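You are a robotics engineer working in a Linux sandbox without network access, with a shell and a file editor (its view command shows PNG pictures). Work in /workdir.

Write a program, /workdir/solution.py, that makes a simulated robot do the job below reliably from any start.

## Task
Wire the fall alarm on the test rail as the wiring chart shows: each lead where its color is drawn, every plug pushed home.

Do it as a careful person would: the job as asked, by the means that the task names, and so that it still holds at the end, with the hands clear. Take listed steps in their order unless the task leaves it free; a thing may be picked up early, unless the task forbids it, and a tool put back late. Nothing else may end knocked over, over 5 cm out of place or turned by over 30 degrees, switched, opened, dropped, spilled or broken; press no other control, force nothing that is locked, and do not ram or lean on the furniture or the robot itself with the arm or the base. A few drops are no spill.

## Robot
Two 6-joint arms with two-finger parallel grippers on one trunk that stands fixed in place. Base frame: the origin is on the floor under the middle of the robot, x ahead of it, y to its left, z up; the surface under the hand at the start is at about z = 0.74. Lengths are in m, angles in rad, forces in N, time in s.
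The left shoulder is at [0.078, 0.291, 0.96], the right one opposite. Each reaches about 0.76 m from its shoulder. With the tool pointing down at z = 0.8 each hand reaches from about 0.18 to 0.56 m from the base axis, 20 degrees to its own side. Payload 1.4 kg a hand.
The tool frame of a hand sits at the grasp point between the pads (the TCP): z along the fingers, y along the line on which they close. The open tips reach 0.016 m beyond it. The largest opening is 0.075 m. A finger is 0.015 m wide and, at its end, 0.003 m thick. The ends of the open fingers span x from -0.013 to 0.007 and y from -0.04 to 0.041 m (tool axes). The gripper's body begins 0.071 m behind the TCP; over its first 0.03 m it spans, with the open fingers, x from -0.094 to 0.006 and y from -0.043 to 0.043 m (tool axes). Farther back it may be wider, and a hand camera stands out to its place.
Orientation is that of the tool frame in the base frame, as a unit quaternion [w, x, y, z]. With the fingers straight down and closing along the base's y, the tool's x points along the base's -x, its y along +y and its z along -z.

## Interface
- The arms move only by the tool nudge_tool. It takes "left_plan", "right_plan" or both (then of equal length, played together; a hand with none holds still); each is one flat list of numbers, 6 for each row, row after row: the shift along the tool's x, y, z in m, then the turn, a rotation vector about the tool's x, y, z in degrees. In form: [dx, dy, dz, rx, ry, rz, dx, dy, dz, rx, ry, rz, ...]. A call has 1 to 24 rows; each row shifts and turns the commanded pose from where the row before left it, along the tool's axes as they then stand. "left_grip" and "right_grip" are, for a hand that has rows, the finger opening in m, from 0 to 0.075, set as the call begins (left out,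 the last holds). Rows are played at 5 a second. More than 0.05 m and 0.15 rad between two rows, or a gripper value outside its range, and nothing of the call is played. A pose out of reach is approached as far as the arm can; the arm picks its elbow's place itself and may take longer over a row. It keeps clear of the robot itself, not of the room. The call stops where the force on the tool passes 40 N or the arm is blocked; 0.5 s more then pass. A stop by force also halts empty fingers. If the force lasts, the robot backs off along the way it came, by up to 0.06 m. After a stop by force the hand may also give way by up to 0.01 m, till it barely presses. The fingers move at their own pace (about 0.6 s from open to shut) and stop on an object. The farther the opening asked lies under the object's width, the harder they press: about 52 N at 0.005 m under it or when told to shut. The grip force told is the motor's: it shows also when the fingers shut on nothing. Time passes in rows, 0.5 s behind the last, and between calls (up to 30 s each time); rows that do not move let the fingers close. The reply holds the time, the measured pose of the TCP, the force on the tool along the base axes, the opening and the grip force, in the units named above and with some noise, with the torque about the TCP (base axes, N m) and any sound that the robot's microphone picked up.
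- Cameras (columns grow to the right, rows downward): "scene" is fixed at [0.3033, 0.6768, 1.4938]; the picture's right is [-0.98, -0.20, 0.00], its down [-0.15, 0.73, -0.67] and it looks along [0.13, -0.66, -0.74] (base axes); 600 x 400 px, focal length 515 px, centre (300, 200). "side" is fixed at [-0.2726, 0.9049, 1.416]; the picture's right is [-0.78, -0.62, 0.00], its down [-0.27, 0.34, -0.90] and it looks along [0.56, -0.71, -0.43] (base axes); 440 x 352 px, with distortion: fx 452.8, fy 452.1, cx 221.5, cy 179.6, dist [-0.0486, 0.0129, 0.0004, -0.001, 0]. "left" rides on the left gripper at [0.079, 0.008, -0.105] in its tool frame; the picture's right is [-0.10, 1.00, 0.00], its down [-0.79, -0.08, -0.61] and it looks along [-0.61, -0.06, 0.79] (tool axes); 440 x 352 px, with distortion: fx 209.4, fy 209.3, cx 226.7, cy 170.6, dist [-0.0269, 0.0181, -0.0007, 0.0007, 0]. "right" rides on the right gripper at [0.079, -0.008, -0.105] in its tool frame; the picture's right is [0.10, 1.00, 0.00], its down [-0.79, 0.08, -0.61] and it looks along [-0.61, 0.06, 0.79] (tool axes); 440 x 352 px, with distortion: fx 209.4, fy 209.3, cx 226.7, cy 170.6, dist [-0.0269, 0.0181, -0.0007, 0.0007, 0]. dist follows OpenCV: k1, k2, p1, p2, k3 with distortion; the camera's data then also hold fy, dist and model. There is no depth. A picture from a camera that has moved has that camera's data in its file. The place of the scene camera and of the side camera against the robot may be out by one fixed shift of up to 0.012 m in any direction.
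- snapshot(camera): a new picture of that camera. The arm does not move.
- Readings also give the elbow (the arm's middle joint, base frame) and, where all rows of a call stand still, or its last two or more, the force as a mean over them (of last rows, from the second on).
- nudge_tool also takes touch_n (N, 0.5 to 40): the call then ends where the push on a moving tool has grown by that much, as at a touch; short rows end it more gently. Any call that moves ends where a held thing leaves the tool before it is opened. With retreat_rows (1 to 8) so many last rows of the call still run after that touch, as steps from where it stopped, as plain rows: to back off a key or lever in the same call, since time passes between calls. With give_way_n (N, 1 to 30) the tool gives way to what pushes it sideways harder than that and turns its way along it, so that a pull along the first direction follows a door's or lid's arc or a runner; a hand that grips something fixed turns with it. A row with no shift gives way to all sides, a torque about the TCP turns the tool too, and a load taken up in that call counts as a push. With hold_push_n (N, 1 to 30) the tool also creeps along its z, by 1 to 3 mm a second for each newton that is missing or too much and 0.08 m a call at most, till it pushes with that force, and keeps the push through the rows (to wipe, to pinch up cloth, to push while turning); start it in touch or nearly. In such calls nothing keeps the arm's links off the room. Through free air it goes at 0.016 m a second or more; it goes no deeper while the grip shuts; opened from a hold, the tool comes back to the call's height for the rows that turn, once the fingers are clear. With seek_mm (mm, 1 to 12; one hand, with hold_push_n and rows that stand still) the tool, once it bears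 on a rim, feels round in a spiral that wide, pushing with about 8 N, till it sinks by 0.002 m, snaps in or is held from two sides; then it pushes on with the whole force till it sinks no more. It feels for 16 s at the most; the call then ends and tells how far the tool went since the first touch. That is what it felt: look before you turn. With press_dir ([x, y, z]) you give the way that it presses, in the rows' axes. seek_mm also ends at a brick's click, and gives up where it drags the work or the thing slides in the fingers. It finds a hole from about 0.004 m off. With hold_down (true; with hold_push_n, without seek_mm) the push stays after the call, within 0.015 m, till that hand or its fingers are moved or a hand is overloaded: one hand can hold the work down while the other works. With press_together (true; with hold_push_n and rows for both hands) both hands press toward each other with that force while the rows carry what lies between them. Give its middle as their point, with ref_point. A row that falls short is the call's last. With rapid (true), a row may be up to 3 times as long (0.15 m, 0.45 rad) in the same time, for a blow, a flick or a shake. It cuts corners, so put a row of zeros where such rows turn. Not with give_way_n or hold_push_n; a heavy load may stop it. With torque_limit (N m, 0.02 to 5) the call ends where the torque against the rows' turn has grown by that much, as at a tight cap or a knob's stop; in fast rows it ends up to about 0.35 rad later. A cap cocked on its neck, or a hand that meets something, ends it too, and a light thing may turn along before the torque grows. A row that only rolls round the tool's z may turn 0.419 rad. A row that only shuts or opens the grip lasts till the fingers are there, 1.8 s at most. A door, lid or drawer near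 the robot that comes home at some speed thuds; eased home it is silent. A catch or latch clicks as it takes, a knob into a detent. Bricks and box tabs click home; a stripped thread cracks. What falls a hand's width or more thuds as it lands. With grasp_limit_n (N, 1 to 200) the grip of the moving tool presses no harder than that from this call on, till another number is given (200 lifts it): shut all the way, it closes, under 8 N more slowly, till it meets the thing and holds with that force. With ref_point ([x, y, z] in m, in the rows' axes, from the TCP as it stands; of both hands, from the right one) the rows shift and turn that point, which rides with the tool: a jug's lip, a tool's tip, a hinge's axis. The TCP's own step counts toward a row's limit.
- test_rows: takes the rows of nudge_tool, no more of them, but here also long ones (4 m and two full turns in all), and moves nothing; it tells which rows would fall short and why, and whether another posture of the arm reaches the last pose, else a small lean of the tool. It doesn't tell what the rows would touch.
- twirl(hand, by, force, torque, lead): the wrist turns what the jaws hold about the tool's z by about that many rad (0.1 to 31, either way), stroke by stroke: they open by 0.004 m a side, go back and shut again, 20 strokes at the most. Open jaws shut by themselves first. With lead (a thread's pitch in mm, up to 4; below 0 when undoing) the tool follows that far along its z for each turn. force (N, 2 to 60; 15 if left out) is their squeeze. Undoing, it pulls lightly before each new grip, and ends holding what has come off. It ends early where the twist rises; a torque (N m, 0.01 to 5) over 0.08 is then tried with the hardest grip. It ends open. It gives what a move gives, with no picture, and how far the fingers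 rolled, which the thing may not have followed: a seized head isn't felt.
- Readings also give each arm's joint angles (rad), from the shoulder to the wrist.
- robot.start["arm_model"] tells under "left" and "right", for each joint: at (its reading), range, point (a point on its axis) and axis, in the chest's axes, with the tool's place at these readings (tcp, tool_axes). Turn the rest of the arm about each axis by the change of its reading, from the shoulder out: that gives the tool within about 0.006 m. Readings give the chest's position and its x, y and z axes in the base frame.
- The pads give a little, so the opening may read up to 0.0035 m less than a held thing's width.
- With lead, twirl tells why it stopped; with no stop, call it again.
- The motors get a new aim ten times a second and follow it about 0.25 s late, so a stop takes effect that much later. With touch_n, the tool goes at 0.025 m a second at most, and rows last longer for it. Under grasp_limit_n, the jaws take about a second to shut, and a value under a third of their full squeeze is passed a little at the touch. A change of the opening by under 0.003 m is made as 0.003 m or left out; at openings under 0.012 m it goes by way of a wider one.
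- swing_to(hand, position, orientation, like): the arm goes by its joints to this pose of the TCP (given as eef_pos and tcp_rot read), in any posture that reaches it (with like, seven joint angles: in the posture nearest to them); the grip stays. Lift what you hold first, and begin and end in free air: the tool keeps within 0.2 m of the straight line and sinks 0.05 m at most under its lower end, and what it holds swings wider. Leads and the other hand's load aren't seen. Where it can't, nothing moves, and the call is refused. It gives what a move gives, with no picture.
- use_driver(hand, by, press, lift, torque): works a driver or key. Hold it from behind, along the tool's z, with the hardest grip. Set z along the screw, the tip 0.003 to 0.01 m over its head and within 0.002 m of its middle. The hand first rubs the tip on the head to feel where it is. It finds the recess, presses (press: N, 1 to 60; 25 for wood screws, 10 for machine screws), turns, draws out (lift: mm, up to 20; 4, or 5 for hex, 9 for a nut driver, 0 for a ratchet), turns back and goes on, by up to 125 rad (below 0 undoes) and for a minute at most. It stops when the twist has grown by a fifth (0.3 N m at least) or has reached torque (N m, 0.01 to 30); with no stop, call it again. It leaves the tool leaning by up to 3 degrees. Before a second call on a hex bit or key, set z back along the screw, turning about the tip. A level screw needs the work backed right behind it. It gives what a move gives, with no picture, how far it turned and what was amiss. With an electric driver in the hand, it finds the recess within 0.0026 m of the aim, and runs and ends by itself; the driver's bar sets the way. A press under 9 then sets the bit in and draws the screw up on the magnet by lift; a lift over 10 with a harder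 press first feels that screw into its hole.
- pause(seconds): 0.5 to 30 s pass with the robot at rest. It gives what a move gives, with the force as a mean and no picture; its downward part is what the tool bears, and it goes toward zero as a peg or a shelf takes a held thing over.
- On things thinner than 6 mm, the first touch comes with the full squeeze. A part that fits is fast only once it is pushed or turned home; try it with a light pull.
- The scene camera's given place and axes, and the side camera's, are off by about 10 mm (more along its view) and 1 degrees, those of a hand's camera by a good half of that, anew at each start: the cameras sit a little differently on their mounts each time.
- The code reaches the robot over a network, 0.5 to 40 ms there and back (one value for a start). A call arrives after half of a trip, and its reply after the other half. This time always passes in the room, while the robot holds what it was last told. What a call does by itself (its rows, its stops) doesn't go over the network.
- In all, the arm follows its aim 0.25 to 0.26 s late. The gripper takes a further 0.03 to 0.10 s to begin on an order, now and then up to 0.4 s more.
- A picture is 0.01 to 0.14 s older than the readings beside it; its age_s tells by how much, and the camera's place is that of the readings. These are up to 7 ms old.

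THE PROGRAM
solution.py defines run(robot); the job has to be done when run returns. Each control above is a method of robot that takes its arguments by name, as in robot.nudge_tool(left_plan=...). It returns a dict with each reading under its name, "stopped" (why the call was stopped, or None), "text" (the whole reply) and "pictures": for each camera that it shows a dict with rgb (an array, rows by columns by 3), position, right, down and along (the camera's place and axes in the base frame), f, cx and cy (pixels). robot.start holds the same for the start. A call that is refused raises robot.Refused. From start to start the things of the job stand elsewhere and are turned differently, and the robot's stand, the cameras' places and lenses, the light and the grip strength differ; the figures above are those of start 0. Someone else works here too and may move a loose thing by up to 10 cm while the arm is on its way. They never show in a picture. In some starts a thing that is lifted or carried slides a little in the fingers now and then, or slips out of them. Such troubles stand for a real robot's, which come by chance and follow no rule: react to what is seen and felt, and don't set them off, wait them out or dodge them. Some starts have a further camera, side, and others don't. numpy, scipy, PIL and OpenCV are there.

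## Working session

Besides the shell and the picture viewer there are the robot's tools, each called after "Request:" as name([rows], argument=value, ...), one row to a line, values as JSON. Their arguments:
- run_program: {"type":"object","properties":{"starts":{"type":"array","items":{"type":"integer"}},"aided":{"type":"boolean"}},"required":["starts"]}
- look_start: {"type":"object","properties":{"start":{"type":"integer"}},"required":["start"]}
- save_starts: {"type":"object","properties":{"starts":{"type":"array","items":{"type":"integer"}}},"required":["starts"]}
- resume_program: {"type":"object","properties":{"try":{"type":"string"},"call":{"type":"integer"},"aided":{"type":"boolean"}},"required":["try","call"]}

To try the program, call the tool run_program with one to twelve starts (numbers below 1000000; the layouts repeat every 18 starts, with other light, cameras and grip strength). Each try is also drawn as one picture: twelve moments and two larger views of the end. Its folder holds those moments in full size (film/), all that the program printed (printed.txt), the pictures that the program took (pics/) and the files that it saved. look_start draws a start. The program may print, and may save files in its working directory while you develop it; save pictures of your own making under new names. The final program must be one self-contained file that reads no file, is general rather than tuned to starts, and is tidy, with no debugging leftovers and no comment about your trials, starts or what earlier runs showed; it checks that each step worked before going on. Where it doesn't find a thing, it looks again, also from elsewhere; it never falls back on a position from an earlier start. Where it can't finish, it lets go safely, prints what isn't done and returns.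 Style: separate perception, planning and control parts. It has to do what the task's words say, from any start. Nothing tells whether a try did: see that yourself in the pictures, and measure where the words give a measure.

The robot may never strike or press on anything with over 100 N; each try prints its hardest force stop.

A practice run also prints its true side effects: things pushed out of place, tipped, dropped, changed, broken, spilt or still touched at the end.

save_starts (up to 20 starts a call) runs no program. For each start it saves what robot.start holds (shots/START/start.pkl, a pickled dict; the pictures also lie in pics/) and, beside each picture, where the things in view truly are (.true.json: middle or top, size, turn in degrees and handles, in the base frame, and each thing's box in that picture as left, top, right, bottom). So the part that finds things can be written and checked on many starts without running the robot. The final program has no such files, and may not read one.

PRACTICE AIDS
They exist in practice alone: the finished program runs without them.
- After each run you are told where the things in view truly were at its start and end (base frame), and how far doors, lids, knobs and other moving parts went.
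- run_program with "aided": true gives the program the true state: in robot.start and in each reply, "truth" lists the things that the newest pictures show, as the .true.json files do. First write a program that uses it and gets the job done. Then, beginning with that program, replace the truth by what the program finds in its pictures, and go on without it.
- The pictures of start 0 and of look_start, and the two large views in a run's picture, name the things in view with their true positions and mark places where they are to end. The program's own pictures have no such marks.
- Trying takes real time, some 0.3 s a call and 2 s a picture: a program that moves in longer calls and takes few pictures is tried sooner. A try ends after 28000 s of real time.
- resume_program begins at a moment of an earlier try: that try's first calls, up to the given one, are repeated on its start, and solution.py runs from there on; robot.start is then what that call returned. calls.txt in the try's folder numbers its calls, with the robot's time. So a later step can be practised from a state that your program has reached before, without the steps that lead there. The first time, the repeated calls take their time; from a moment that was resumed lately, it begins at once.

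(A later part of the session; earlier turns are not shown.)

```bash
cd /workdir; cat src/p1_geometry.py src/p6_control.py
```

```text
"""Wire the fall alarm on the test rail as its wiring chart shows.

The marks printed on the rail's units serve as a gauge: each picture of a hand camera that shows
some of them tells where that hand really is. Every plug is found on the table, picked up, measured
in the fingers, lined up with its socket, pushed home and checked.

Parts: known shapes, geometry, perception, planning, control, the job.
"""
import functools
import itertools
from collections import Counter
from dataclasses import dataclass, replace

import cv2
import numpy as np
S = np.r_[[1e3] * 3, [57.3] * 3]  #DBG
def log(*a): pass  #DBG

# ======================================================================================
# Known shapes (m)
# ======================================================================================

HANDS = ("left", "right")
TABLE_Z = 0.74

# Rail frame: origin in the middle of the row of sockets, x into the units, y to the left, z up.
SOCKET_HEIGHT = 0.0395
SOCKET_Y = np.array([365, 270, 156, 110, 64, -64, -110, -156, -280, -405]) / 1000
# Units: middle y, width, top.
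UNITS = np.array([[365, 70, 52], [270, 70, 52], [110, 156, 82], [-110, 156, 82],
                  [-280, 80, 52], [-405, 90, 52]]) / 1000
# Dark marks on the units' fronts: y, z, half width, half height. The sockets come first.
MARKS = np.vstack([
    [[y, 0, 0.0035, 0.0035] for y in SOCKET_Y],
    np.array([
        [366.0, 41.3, 10.2, 3.8], [365.1, 30.1, 20.7, 3.8], [365.8, 16.3, 11.2, 4.1],
        [269.3, 41.3, 17.6, 3.8], [270.3, 30.0, 20.7, 3.8], [270.8, 16.3, 11.2, 4.1],
        [156.5, 67.6, 21.0, 6.6], [86.3, 68.2, 41.1, 6.6], [109.6, 43.6, 48.0, 9.2],
        [157.1, 16.1, 11.2, 4.1], [108.8, 16.2, 18.4, 4.1], [65.4, 15.5, 14.8, 4.1],
        [-85.8, 68.1, 44.2, 6.9], [-154.8, 68.4, 20.7, 6.9], [-110.7, 44.0, 33.5, 10.0],
        [-63.6, 15.9, 12.0, 4.1], [-111.2, 16.1, 16.6, 4.1], [-156.7, 16.3, 19.2, 4.1],
        [-279.9, 41.3, 17.1, 4.1], [-279.7, 30.0, 17.1, 4.1], [-278.4, 15.9, 19.7, 4.1],
        [-404.2, 41.4, 26.1, 4.1], [-404.2, 30.1, 16.1, 4.1], [-404.3, 16.2, 13.0, 4.1],
    ]) / 1000])
PRINT_DEPTH = 0.0005            # the print lies this far behind the sockets' mouths
# Where the chart draws the sockets, as shares of the way from the first to the last.
CHART_SPACING = np.array([0, 0.128, 0.277, 0.337, 0.398, 0.560, 0.620, 0.680, 0.842, 1])

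# Plug frame: origin in the middle of the body, x along the pin.
BODY_LENGTH, BODY_WIDTH, BODY_EDGE = 0.032, 0.015, 0.003
TAIL_LENGTH, TAIL_RADII = 0.010, (0.005, 0.0023)
PIN_RADIUS = 0.0032
PIN_LENGTH = {"blue": 0.030, "green": 0.030, "yellow": 0.030, "red": 0.030, "black": 0.010}
HUES = {"blue": (45, 100, 190), "green": (45, 135, 60), "yellow": (230, 195, 40), "red": (200, 40, 38)}

# Sections of a finger in the tool frame: z, near x, far x, thickness.
FINGER = np.array([[16, 6.0, -6, 2.7], [-8, 6.4, -24, 6.9], [-43, 6.7, -51, 21], [-56, 6.8, -90, 25.5]]) / 1000
FINGER_BACK = np.array([-6, -24, -62, -90]) / 1000      # how far these sections reach when they meet an edge
PALM = np.array([[6, 42], [-19, 43], [-44, 43], [-69, 41], [-90, 38], [-95, 15]]) / 1000      # half its outline
FINGER_TIP = np.array([0, 0, 0.016])
WIDE_OPEN = 0.075


class Failure(Exception):
    """A step did not work; the text says why."""


class Tangled(Failure):
    """Something lies between the fingers and the plug, most likely a lead."""


class Tugged(Failure):
    """The plug could not be taken as it lay, and its lead has been pulled to shift it."""


# ======================================================================================
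# Geometry
# ======================================================================================

def turn(vector):
    """Rotation matrix of a rotation vector."""
    return cv2.Rodrigues(np.asarray(vector, float))[0]


def turn_vector(rotation):
    """Rotation vector of a rotation matrix."""
    axis = (rotation - rotation.T)[[2, 0, 1], [1, 2, 0]] / 2
    sine, cosine = np.linalg.norm(axis), (np.trace(rotation) - 1) / 2
    if sine > 1e-6:
        return axis * np.arctan2(sine, cosine) / sine
    return axis if cosine > 0 else cv2.Rodrigues(rotation)[0].ravel()


def pose(rotation=None, position=(0, 0, 0)):
    matrix = np.eye(4)
    if rotation is not None:
        matrix[:3, :3] = rotation
    matrix[:3, 3] = position
    return matrix


def shift(*position):
    return pose(None, position)


def spin(x=0.0, y=0.0, z=0.0):
    """Pose turned about z, then the new y, then the new x (degrees)."""
    x, y, z = np.radians([x, y, z])
    return pose(turn([0, 0, z]) @ turn([0, y, 0]) @ turn([x, 0, 0]))


def step(six):
    """Pose of a shift and a rotation vector."""
    return pose(turn(six[3:]), six[:3])


def inverse(matrix):
    return pose(matrix[:3, :3].T, -matrix[:3, :3].T @ matrix[:3, 3])


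def difference(start, end):
    """The step, in the axes of start, that leads from start to end."""
    change = inverse(start) @ end
    return np.r_[change[:3, 3], turn_vector(change[:3, :3])]


def place(matrix, points):
    return np.asarray(points) @ matrix[:3, :3].T + matrix[:3, 3]


def distance(first, second):
    return np.linalg.norm(first[:3, 3] - second[:3, 3])


def heading(matrix):
    """Direction of the x axis on the table, in degrees."""
    return np.degrees(np.arctan2(matrix[1, 0], matrix[0, 0]))


def upright(matrix):
    """The same place and x axis, with the y axis level."""
    return shift(*matrix[:3, 3]) @ spin(z=heading(matrix), y=-np.degrees(np.arcsin(matrix[2, 0])))


def wrap(degrees):
    return (degrees + 180) % 360 - 180


def squared_up(columns):
    left, _, right = np.linalg.svd(np.array(columns, float).T)
    return left @ right


def quaternion_turn(quaternion):
    w, vector = quaternion[0], np.array(quaternion[1:], float)
    sine = np.linalg.norm(vector)
    return turn(vector * 2 * np.arctan2(sine, w) / max(sine, 1e-12))


def jacobian(function, x, value, size=1e-5):
    return np.array([(function(x + size * unit) - value) / size for unit in np.eye(len(x))]).T


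def fit(residuals, start, mean, covariance, rounds=6, outlier=2.0):
    """Robust least squares under a Gaussian prior; gives the estimate and its covariance."""
    x, prior = np.array(start, float), np.linalg.inv(covariance)
    for _ in range(rounds):
        value = residuals(x)
        slope = jacobian(residuals, x, value)
        weighted = slope.T / (1 + (value / outlier) ** 2)
        covariance = np.linalg.inv(weighted @ slope + prior)
        change = covariance @ (weighted @ value + prior @ (x - mean))
        x -= change
        if np.abs(change).max() < 2e-5:
            break
    return x, covariance


class Chain:
    """Kinematics of one arm, as its motors tell them."""

    JOINTS = [0, 1, 3, 4, 5, 6]
    LINK_MASSES = np.array([1.2, 1.0, 0.45, 0.4, 0.75])

    def __init__(self, start, hand):
        model = start["arm_model"][hand]
        chest = pose(squared_up(start["chest axes"]), start["chest position"])
        self.zero = np.array(model["at"])[self.JOINTS]
        self.low, self.high = np.array(model["range"])[self.JOINTS].T
        self.points = place(chest, np.array(model["point"])[self.JOINTS])
        axes = np.array(model["axis"])[self.JOINTS] @ chest[:3, :3].T
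        self.axes = axes / np.linalg.norm(axes, axis=1, keepdims=True)
        self.tool = chest @ pose(squared_up(model["tool_axes"]), model["tcp"])

    def walk(self, joints):
        """Tool pose, and a point and the direction of each joint's axis."""
        rotation, origin = np.eye(3), np.zeros(3)
        points, axes = np.empty((6, 3)), np.empty((6, 3))
        for i, angle in enumerate(joints - self.zero):
            points[i], axes[i] = rotation @ self.points[i] + origin, rotation @ self.axes[i]
            rotation = rotation @ turn(self.axes[i] * angle)
            origin = points[i] - rotation @ self.points[i]
        return pose(rotation, origin) @ self.tool, points, axes

    def forward(self, joints):
        return self.walk(joints)[0]

    def slopes(self, joints):
        """Tool pose and its Jacobian in base axes."""
        tool, points, axes = self.walk(joints)
        return tool, np.vstack([np.cross(axes, tool[:3, 3] - points).T, axes.T])

    def solve(self, goal, joints, margin=0.0):
        """Joint angles for a tool pose, sought from the given ones, and whether they reach it."""
        scale = np.array([1, 1, 1, 0.2, 0.2, 0.2])
        for _ in range(25):
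            tool, slope = self.slopes(joints)
            error = scale * np.r_[goal[:3, 3] - tool[:3, 3], turn_vector(goal[:3, :3] @ tool[:3, :3].T)]
            if np.linalg.norm(error) < 2e-5:
                break
            slope *= scale[:, None]
            change = np.linalg.solve(slope.T @ slope + 2e-5 * np.eye(6), slope.T @ error)
            change *= min(1.0, 0.5 / np.abs(change).max())
            before, joints = joints, np.clip(joints + change, self.low + margin, self.high - margin)
            if np.abs(joints - before).max() < 1e-4:
                break
        return joints, np.linalg.norm(error) < 5e-4

    def weight_torques(self, joints):
        tool, points, axes = self.walk(joints)
        middles = np.array([(points[1] + points[2]) / 2, (points[2] + points[3]) / 2, points[4], points[5],
                            place(tool, [-0.035, 0, -0.11])])
        levers = np.array([self.LINK_MASSES[max(i - 1, 0):] @ (middles[max(i - 1, 0):] - points[i])
                           for i in range(6)])
        return 9.81 * (axes[:, 1] * levers[:, 0] - axes[:, 0] * levers[:, 1])


def ring(x, radius, count=8):
    angles = np.arange(count) * 2 * np.pi / count
    return np.c_[np.full(count, x), radius * np.cos(angles), radius * np.sin(angles)]


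def corners(low, high):
    return np.array(list(itertools.product(*zip(low, high))), float)


def plug_parts():
    """The coloured parts of a plug, each as the corners of a convex solid: body and tail."""
    half = np.array([BODY_LENGTH, BODY_WIDTH, BODY_WIDTH]) / 2
    outward = corners([0, 0, 0], [1, 1, 1])[1:]
    reaches = half - BODY_EDGE + BODY_EDGE * outward / np.linalg.norm(outward, axis=1, keepdims=True)
    body = np.vstack([corners(-reach, reach) for reach in reaches])
    tail = np.vstack([ring(-half[0], TAIL_RADII[0]), ring(-half[0] - TAIL_LENGTH, TAIL_RADII[1])])
    return [body, tail]


def pin_part(colour):
    return np.vstack([ring(BODY_LENGTH / 2 + x, PIN_RADIUS) for x in (0, PIN_LENGTH[colour])])


def finger_parts(opening, sides=(1, -1)):
    """The fingers as convex solids in the tool frame."""
    parts = []
    for side in sides:
        inner = opening / 2
        sections = [np.array([[near, side * inner, z], [far, side * inner, z],
                              [near, side * (inner + thick), z], [far, side * (inner + min(thick, 0.004)), z]])
                    for z, near, far, thick in FINGER]
        parts += [np.vstack(pair) for pair in zip(sections, sections[1:])]
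    return parts


def palm_parts(opening):
    """What lies behind the fingers: their feet, the slide and the motor."""
    reach = opening / 2 + 0.03
    return [corners([-0.094, -reach, -0.072], [0.010, reach, -0.052]),
            corners([-0.098, -0.046, -0.092], [0.012, 0.046, -0.056]),
            corners([-0.098, -0.035, -0.20], [-0.008, 0.035, -0.09])]


# ======================================================================================
# Control
# ======================================================================================

class Arm:
    """Moves one arm along joint paths and makes up for the friction of its soft joints."""

    SLACK = np.radians([0.15, 0.85, 0.6, 0.85, 0.6, 0.55])     # how far each joint trails its command
    FINE = np.radians([0.03, 0.04, 0.05, 0.08, 0.1, 0.15])    # smaller errors of a joint are left alone
    JERK = np.radians([0.05, 0.12, 0.12, 0.17, 0.2, 0.25])    # how far a sticking joint may miss a small step
    STIFFNESS = np.array([80, 80, 80, 10, 10, 10])            # N m / rad
    LASTING_FORCE = 21                                        # a harder push is soon stopped as blocked
    MAX_ROWS = 24

    def __init__(self, robot, hand, calibration):
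        self.robot, self.hand, self.calibration = robot, hand, calibration
        self.chain = calibration.chains[hand]
        self.side = np.zeros(6)         # the way each joint was last driven
        self.snapped = False            # whether a catch has been heard to take
        self.read(robot.start)
        self.commanded = self.joints    # where the last move left the command

    def read(self, reply):
        joints = np.array(reply[f"{self.hand}_joint angles"])[Chain.JOINTS]
        tool, slope = self.chain.slopes(joints)
        slope, rounding = slope[:3], np.array(reply[f"{self.hand}_eef_pos"]) - tool[:3, 3]
        self.joints = joints + slope.T @ np.linalg.solve(slope @ slope.T + 0.04 * np.eye(3), rounding)
        self.width = reply[f"{self.hand}_grip_width"]
        self.force = np.array(reply.get(f"{self.hand}_mean force", reply[f"{self.hand}_wrist_force"]))  #DBG
        self.reply = reply  #DBG

    def tool(self):
        return self.calibration.tool(self.hand, self.joints)

    def joints_for(self, tool):
        return self.calibration.joints_for(self.hand, tool, self.joints)[0]

    def command(self):
        """The joints' present command in free air, as the readings tell it."""
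        return self.joints + self.SLACK * self.side

    def rows(self, start, end, pace):
        """The rows that lead the command from one set of joint angles to another."""
        for count in itertools.count(1):
            poses = [self.chain.forward(start + (end - start) * i / count) for i in range(count + 1)]
            rows = np.array([difference(a, b) for a, b in zip(poses, poses[1:])])
            if np.linalg.norm(rows[:, :3], axis=1).max() < pace and np.linalg.norm(rows[:, 3:], axis=1).max() < 0.14:
                return list(rows)

    def play(self, commands, pace=0.04, still=4, opening=None):
        """Lead the command through these joint angles, the first being where it stands. False if stopped."""
        rows = [row for pair in zip(commands, commands[1:]) for row in self.rows(*pair, pace)] + [np.zeros(6)] * still
        grip = {} if opening is None else {f"{self.hand}_grip": float(opening)}
        for first in range(0, len(rows), self.MAX_ROWS):
            plan = np.array(rows[first:first + self.MAX_ROWS]) * np.repeat([1, 180 / np.pi], 3)
            try:
                reply = self.robot.nudge_tool(**{f"{self.hand}_plan": plan.ravel().tolist()}, **grip)
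            except self.robot.Refused as refusal:
                raise Failure(f"a move was refused: {refusal}") from refusal
            self.read(reply)
            self.snapped |= any(sound in str(reply.get("heard")) for sound in ("snap", "click"))
            if reply.get("heard"): log("   heard", reply["heard"])  #DBG
            if reply["stopped"]:
                log("   STOP", self.hand, reply["stopped"][:70], self.force)  #DBG
                self.side, self.commanded = np.zeros(6), self.joints
                return False
        self.commanded = commands[-1]
        return True

    def follow(self, path, **options):
        """Bring the joints along a path of joint angles. False if stopped."""
        commands, aim = [self.command()], self.joints
        for joints in path:
            moves = np.abs(joints - aim) > self.FINE
            self.side = np.where(moves, np.sign(joints - aim), self.side)
            aim = np.where(moves, joints, aim)
            commands.append(aim + self.SLACK * self.side)
        return self.play(commands, **options)

    def line(self, goal, start=None):
        """Joint path of a straight move of the true tool."""
        start = self.tool() if start is None else start
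        span = difference(start, goal)
        count = int(np.ceil(max(np.linalg.norm(span[:3]) / 0.025, np.linalg.norm(span[3:]) / 0.1, 1e-9)))
        path = [self.joints]
        for i in range(count):
            path.append(self.calibration.joints_for(self.hand, start @ step(span * (i + 1) / count), path[-1])[0])
        return path[1:]

    def small_step(self, goal, point, tolerances):
        """Joint angles that best bring a frame on the tool to its goal, sparing joints that would jerk."""
        frame = self.tool() @ point
        _, points, axes = self.chain.walk(self.joints)
        slope = np.vstack([np.cross(axes, frame[:3, 3] - points) @ frame[:3, :3], axes @ frame[:3, :3]]).reshape(2, 6, 3)
        slope = np.hstack(slope).T / tolerances[:, None]
        error = difference(frame, goal) / tolerances
        best = error @ error, np.zeros(6)
        for used in map(np.array, itertools.product((False, True), repeat=6)):
            change = np.linalg.pinv(slope * used) @ error
            jerk = self.JERK * used * np.where(change * self.side > 0, 1, 2)
            cost = ((slope @ change - error) ** 2).sum() + ((slope * jerk) ** 2).sum()
            best = min(best, (cost, change), key=lambda entry: entry[0])
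        return self.joints + best[1]

    def stroke(self, start, point, direction, feed, force, down):
        """Feed the tool from a pose along a direction, while a point of it presses ahead and down (N).

        The soft wrist takes up the whole force first, and the stiff joints then sweep from behind to
        ahead. The other way round, the push would pass beside the pin and wedge it. False if stopped.
        """
        def ahead(way):
            return self.joints_for(shift(*way * direction) @ start)

        tool, points, axes = self.chain.walk(self.calibration.true_joints(self.hand, self.joints))
        levers = place(tool, point) - points
        brace = np.cross(axes, levers) @ (direction * force - levers[3] / levers[3, 2] * down) / self.STIFFNESS
        change = ahead(0.01) - ahead(0)
        self.side = np.where(np.abs(change) > self.FINE, np.sign(change), 0)
        slack, brief = self.SLACK * self.side, force > self.LASTING_FORCE
        behind = [ahead(-0.003) - slack + brace] * (1 if brief else 2)
        sweep = [ahead(way) + slack + brace for way in np.linspace(-0.003, feed + 0.003, 2 if brief else 9)]
        return self.play([self.commanded, *behind, *sweep, ahead(feed / 2)], still=2)

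    def relax(self):
        """Stop pressing on what the tool touches."""
        self.play([self.commanded, self.joints], still=0)
        self.side = np.zeros(6)

    def grip(self, opening):
        return self.play([self.commanded], still=3, opening=opening)

    def picture(self):
        return View(self.hand, self.robot.snapshot(camera=self.hand)["pictures"][self.hand], self.joints, self.width)
```

```bash
cd /workdir; cat src/p3_chart.py; cat dev/devmain.py dev/summ.sh dev/mkexp.sh dev/resume.py
```

```text
# ---- the chart -----------------------------------------------------------------------

def read_chart(view, rail):
    """The colours that the chart draws at the ten sockets, from left to right, or None.

    Below the drawn units a level line crosses one stroke for each socket, at known spacings.
    """
    cell, colours = 0.001, list(PIN_LENGTH)
    grid = front_grid(np.arange(0.5, -0.5, -cell), np.arange(0.25, -0.05, -2 * cell)) + rail[:3, 3] + [0.24, 0, 0]
    image, seen = view.sample(view.rgb, grid)
    seen &= view.sample(view.gripper_mask(3).astype(np.uint8), grid)[0] == 0
    image = cv2.GaussianBlur(image, (0, 0), sigmaX=1.0, sigmaY=1.5)
    paper = cv2.morphologyEx(image, cv2.MORPH_CLOSE, np.ones((1, 17), np.uint8))
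    ink = cv2.blur(1 - image / np.maximum(paper, 1), (5, 1))
    strength = np.linalg.norm(ink, axis=2)
    inks = np.array([1 - np.minimum(np.divide(HUES.get(colour, (0, 0, 0)), 225), 1) for colour in colours])
    label = (ink @ (inks / np.linalg.norm(inks, axis=1, keepdims=True)).T).argmax(2)
    stroke = seen & (strength > 0.15) & (strength >= cv2.dilate(strength, np.ones((1, 15), np.uint8)))
    label = cv2.dilate(np.where(stroke, label + 1, 0).astype(np.uint8), np.ones((1, 9), np.uint8))
    weights = np.r_[0, 11 ** np.arange(len(colours))].astype(np.int32)
    tally, votes = weights[label], Counter()
    for span, swivel in itertools.product(range(280, 460, 3), np.arange(-4, 5)):
        columns = np.round(CHART_SPACING * (1 + 0.03 * swivel * (1 - CHART_SPACING)) * span).astype(int)
        rows = np.round(8 - 3.5 * swivel * (CHART_SPACING - 0.5)).astype(int)
        total = sum(tally[row:row - 17, column:column - span - 1] for row, column in zip(rows, columns))
        for top, first in np.argwhere(total == 2 * weights.sum()):
            votes[tuple(colours[index - 1] for index in label[top + rows, first + columns])] += 1
    if not votes:
        return None
    order, count = votes.most_common(1)[0]
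    return order if count >= 20 and count > 0.8 * sum(votes.values()) else None


# ---- what is known of the bench ------------------------------------------------------

FARTHEST_VIEW = 0.9


class Bench:
    """Which plugs and leads lie where on the table, and which plugs sit in their sockets."""

    def __init__(self, calibration):
        self.calibration = calibration
        self.lying = []
        self.seated = {}        # socket: colour
        self.proud = {}         # socket: how far its plug stands out, where it is not known to be home
        self.leads = {colour: np.zeros(TABLE_GRID.shape[:2], np.float32) for colour in PIN_LENGTH}

    def socket(self, index):
        """Pose of a socket's mouth."""
        return self.calibration.rail() @ shift(0, SOCKET_Y[index], 0)

    def home(self, index):
        """Pose of a plug that is pushed home."""
        return self.socket(index) @ shift(-BODY_LENGTH / 2, 0, 0)

    def blockers(self):
        return [(plug_parts(), self.home(index)) for index in self.seated]

    def loose(self, colour):
        """How many plugs of this colour are not in a socket."""
        return 2 - list(self.seated.values()).count(colour)

    def hidden(self, view):
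        mask = view.gripper_mask(2)
        for parts, frame in self.blockers():
            if place(inverse(view.pose), frame[:3, 3])[2] > 0.03:
                mask |= view.shadow(parts, frame, 3)
        return mask

    def note(self, view):
        """Take in the plugs and leads that a view shows on the table, and forget those that are gone."""
        view.hidden = self.hidden(view)
        covered, seen = view.sample(view.hidden.astype(np.uint8), TABLE_GRID)
        sight = view.pose[:3, 3] - TABLE_GRID
        seen &= (covered == 0) & (sight[..., 2] > 0.6 * np.linalg.norm(sight, axis=-1))
        for colour, lead in self.leads.items():
            lead[seen] = view.sample(view.cover(colour), TABLE_GRID)[0][seen]
        for colour in filter(self.loose, PIN_LENGTH):
            known = [plug for plug in self.lying if plug.colour == colour and not is_gone(view, plug)]
            found = [plug for plug in find_lying_plugs(view, colour, self.calibration.rail())
                     if plug.range < FARTHEST_VIEW and not any(is_better_known(other, plug) for other in known)]
            kept = []
            for plug in sorted(found, key=doubt) + known:
                if all(distance(plug.pose, other.pose) > 0.015 for other in kept):
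                    kept.append(plug)
            self.lying = [plug for plug in self.lying if plug.colour != colour] + kept[:self.loose(colour) + 1]

    def note_socket(self, view, socket, colour, tolerance):
        """Take in whether a view shows a plug in this socket, and whether it stands out by more than the tolerance."""
        gap = measure_seated(view, colour, self.home(socket), 0.3 if socket in self.seated else 0.7)
        log("   socket", socket, gap)  #DBG
        if gap is not None:
            self.proud.pop(socket, None)
            self.seated.pop(socket, None)
            if gap < np.inf:
                self.seated[socket] = colour
            if tolerance < gap < np.inf:
                self.proud[socket] = gap

    def clutter(self, points, but=None):
        """The share of these points on the table that leads cover, leaving out one colour."""
        cells = np.round((points[:, :2] - TABLE_GRID[0, 0, :2]) / TABLE_CELL).astype(int)
        rows, columns = np.clip(cells, 0, np.array(TABLE_GRID.shape[:2]) - 1).T
        return sum(lead[rows, columns].mean() for colour, lead in self.leads.items() if colour != but)

    def is_crossed(self, plug):
        """Whether a lead runs across the front part of a plug, so that lifting the plug might hook it."""
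        front = BODY_LENGTH / 2 + PIN_LENGTH[plug.colour]
        return (self.clutter(place(plug.pose, patch(0, front, 0.008)), but=plug.colour) > 0.04
                or self.clutter(place(plug.pose, patch(0.024, front + 0.004, 0.008))) > 0.12)

    def stretches(self, colour):
        """Poses on the straight, bare stretches of a lead, with x along it."""
        cells, found = TABLE_GRID[self.leads[colour] > 0.5], []
        for cell in cells[::5]:
            near = cells[np.linalg.norm(cells - cell, axis=1) < 0.015]
            if len(near) > 12:
                spreads, axes = np.linalg.eigh(np.cov(near[:, :2].T))
                if spreads[0] < 0.0025 ** 2 and spreads[1] > 0.0065 ** 2:
                    found.append(shift(*near.mean(0)) @ spin(z=np.degrees(np.arctan2(axes[1, 1], axes[0, 1]))))
        return found

    def nearest(self, plug, reach):
        """The known plug that this one has most likely become, or None."""
        same = [other for other in self.lying if other.colour == plug.colour and distance(other.pose, plug.pose) < reach]
        return min(same, key=lambda other: distance(other.pose, plug.pose), default=None)

    def forget(self, plug):
        self.lying = [other for other in self.lying
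                      if other.colour != plug.colour or distance(other.pose, plug.pose) > 0.015]


def patch(back, front, half_width):
    """Points that fill a level rectangle."""
    xs, ys = np.arange(back, front + 1e-6, 0.002), np.arange(-half_width, half_width + 1e-6, 0.004)
    return np.array(list(itertools.product(xs, ys, [0])))


def doubt(plug):
    return plug.misfit + 0.3 * plug.range


def is_better_known(known, seen):
    """Whether a new sight of a plug is a poorer one that tells nothing new."""
    return doubt(known) + 0.06 < doubt(seen) and distance(known.pose, seen.pose) < 0.025 * seen.range


def is_gone(view, plug):
    """Whether the view shows the place of a plug, but not the plug."""
    if viewing_range(view, plug.pose) > FARTHEST_VIEW or not view.inside(view.project(plug.pose[:3, 3]), 10):
        return False
    outline, hidden = view.shadow(plug_parts()[:1], plug.pose), view.hidden
    return hidden[outline].mean() < 0.3 and view.cover(plug.colour)[outline & ~hidden].mean() < 0.3


# ---- a plug in the fingers -----------------------------------------------------------

def between_pads(plug):
    """A plug's pose in the tool frame once the pads have squared it up."""
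    along, across = plug[:3, 0] * [1, 0, 1], [0, np.sign(plug[1, 1]), 0]
    along /= np.linalg.norm(along)
    return pose(np.c_[along, across, np.cross(along, across)], plug[:3, 3] * [1, 0, 1])


def outline_support(view, colour, frame, shifts, hidden):
    """How much of a plug's outline the picture bears out, in pixels, for each of some shifts of the plug."""
    points, normals = outline_samples(view, frame)
    pixels = view.project(place(frame, points + shifts[:, None])) - GLARE * normals

    def beside(image, offset):
        across = (pixels + offset * normals).astype(np.float32)
        return cv2.remap(image, across[..., 0], across[..., 1], cv2.INTER_LINEAR)

    light, cover = view.whiteness(), view.cover(colour)
    edge = np.clip((beside(light, 0.8) - beside(light, -0.8)) / 0.2, 0, 1)
    filled = np.where(normals[:, 1] < 0.3, beside(cover, -1.5) - 0.5, 0) - beside(cover, 1.5)
    return ((edge + filled) * (1 - beside(hidden.astype(np.float32), 0.8))).sum(1)


def measure_held(view, held):
    """The held plug in the tool frame. It has most likely stayed as it was, but may have slid or tipped."""
    frame, hidden = view.tool @ between_pads(held.pose), view.gripper_mask(0)
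    along, up = np.meshgrid(np.arange(-6, 6.1, 2), np.arange(-9, 9.1, 0.4))
    shifts = np.c_[along.ravel(), 0 * up.ravel(), up.ravel()] / 1000
    slides = np.linalg.norm(shifts * [600, 0, 900], axis=1)
    found = []
    for pitch in np.arange(-24, 24.1, 1.0):
        support = outline_support(view, held.colour, frame @ spin(y=pitch), shifts, hidden)
        support -= np.minimum(slides ** 2, 6 + slides) + min(pitch ** 2, 10 + abs(pitch) / 3)
        found.append((support.max(), frame @ spin(y=pitch) @ shift(*shifts[support.argmax()])))
    for start in (max(found, key=lambda entry: entry[0])[1], frame):
        best = fit_edges(view, Plug(held.colour, start), [0.0015, 0.0005, 0.001, 0.02, 0.012, 0.01], (1.5, 1.2))
        if best.misfit < 0.45:
            break
    return Plug(held.colour, inverse(view.tool) @ best.pose, best.misfit)


def shows_pin(view, held):
    """Whether the end of a held plug that faces the camera bears the bare pin, and not the tail."""
    frame = view.tool @ held.pose
    spot = view.shadow([pin_part(held.colour)], frame @ spin(z=180)) & view.shadow(plug_parts(), frame)
    spot = cv2.erode(spot.astype(np.uint8), disc(1)).astype(bool) & ~view.veiled(held.colour)
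    log("   tail cover %.2f of %d" % (view.cover(held.colour)[spot].mean() if spot.any() else -1, spot.sum()))  #DBG
    return spot.sum() > 40 and view.cover(held.colour)[spot].mean() < 0.7


def measure_seated(view, colour, home, least_cover):
    """How far a plug stands out from its home; infinite where it is not there, None where the view does not tell."""
    body, hidden = view.shadow(plug_parts()[:1], home), view.gripper_mask(0)
    if not view.inside(view.project(home[:3, 3]), 20) or hidden[body].mean() > 0.4:
        return None
    gaps = np.arange(-0.003, PIN_LENGTH[colour], 0.0005)
    shifts = np.array([[-gap, side, 0] for gap in gaps for side in (-0.001, 0, 0.001)])
    gap = -shifts[outline_support(view, colour, home, shifts, hidden).argmax(), 0]
    body = view.shadow(plug_parts()[:1], home @ shift(-gap, 0, 0))
    log("   seated? gap %.1f fill %.2f range %.2f" % (gap * 1e3, view.cover(colour)[body & ~hidden].mean(), viewing_range(view, home)))  #DBG
    return gap if view.cover(colour)[body & ~hidden].mean() > least_cover else np.inf


def tip_of(plug):
    return plug.pose @ shift(BODY_LENGTH / 2 + PIN_LENGTH[plug.colour], 0, 0)


def tipped(plug, rise):
    """A plug's pose after it has turned about its rear end, so that its tip has risen by this much."""
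    angle = np.degrees(rise / (BODY_LENGTH + PIN_LENGTH[plug.colour]))
    return plug.pose @ shift(-BODY_LENGTH / 2, 0, 0) @ spin(y=-angle) @ shift(BODY_LENGTH / 2, 0, 0)


# ---- dev only ----
import sys as _sys, traceback as _tb, pickle as _pk
_sys.path.insert(0,'/workdir/dev')
_run=run
def run(robot):
    from rec import Rec
    np.set_printoptions(suppress=True,linewidth=220,precision=1)
    f=open('log.txt','w'); robot=Rec(robot)
    def _log(*a): print('%d'%(len(robot.log)-1),*a,file=f,flush=True)
    globals()['log']=_log
    try: _run(robot)
    except Exception: _tb.print_exc()
    robot.save()
#!/bin/bash
# summ.sh RUN: the main events of a run's log
grep -E "JOIN|PRESS|over|FAILURE|left [0-9] [N]|STOP|lay down|REV|heard t" /workdir/runs/$1/log.txt | cut -c1-125
#!/bin/bash
# mkexp.sh FILE: solution.py = sol + FILE (which redefines run) + dev logging
cd /workdir; cat src/p*.py > dev/sol.py; (cat dev/sol.py; echo; echo "import sys; sys.path.insert(0,'/workdir/dev'); from resume import restore"; cat $1; cat dev/devmain.py) > solution.py; python3 -m py_compile solution.py
"""dev only: python3 dev/resume.py RUN CALL..: caches the program's state after these calls; restore() rebuilds a Job from it"""
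import sys,pickle,types,copy,numpy as np
def plain(p): return None if p is None else dict(vars(p))
def capture(run,calls):
    L=pickle.load(open(f'/workdir/runs/{run}/log.pkl','rb'))
    src=open(f'/workdir/runs/{run}/solution.py').read().split('# ---- dev only')[0]
    m=types.ModuleType('old'); sys.modules['old']=m; exec(src,m.__dict__); jobs=[]
    init=m.Job.__init__
    def hook(s,r): init(s,r); jobs.append(s)
    m.Job.__init__=hook
    class Stop(BaseException): pass
    class R:
        start=L[0][2]; Refused=RuntimeError; i=0; done=False
        def __getattr__(s,name):
            def f(**kw):
                if R.done: raise Stop
                if R.i in calls:
                    j=jobs[0]; c=j.calibration
                    st=dict(start=L[0][2],cal={k:getattr(c,k) for k in ('state','covariance','mount','read_mount','last_joints')},
                        lying=[plain(p) for p in j.bench.lying],seated=j.bench.seated,wiring=j.wiring,parked=j.parked,
                        arms={h:dict(held=plain(w.held),side=w.arm.side,commanded=w.arm.commanded) for h,w in j.workers.items()})
                    pickle.dump(st,open(f'/workdir/runs/{run}/state{R.i}.pkl','wb'))
                    if R.i==max(calls): R.done=True; raise Stop
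                R.i+=1; assert L[R.i][0]==name,(R.i,name); return L[R.i][2]
            return f
    try: m.run(R())
    except Stop: pass
def restore(g,robot,run,call):
    st=pickle.load(open(f'/workdir/runs/{run}/state{call}.pkl','rb')); now=robot.start; robot.start=st['start']
    job=g['Job'](robot); robot.start=now; vars(job.calibration).update(st['cal'])
    def plug(d): return d and g['Plug'](**{k:v for k,v in d.items() if k in g['Plug'].__dataclass_fields__})
    job.bench.lying=[plug(d) for d in st['lying']]; job.bench.seated=st['seated']; job.wiring=st['wiring']; job.parked=st['parked']
    for h,w in job.workers.items():
        a=st['arms'][h]; w.held=plug(a['held']); w.arm.read(now); w.arm.side=a['side']; w.arm.commanded=a['commanded']
    return job
if __name__=='__main__': capture(sys.argv[1],[int(a) for a in sys.argv[2:]])
```

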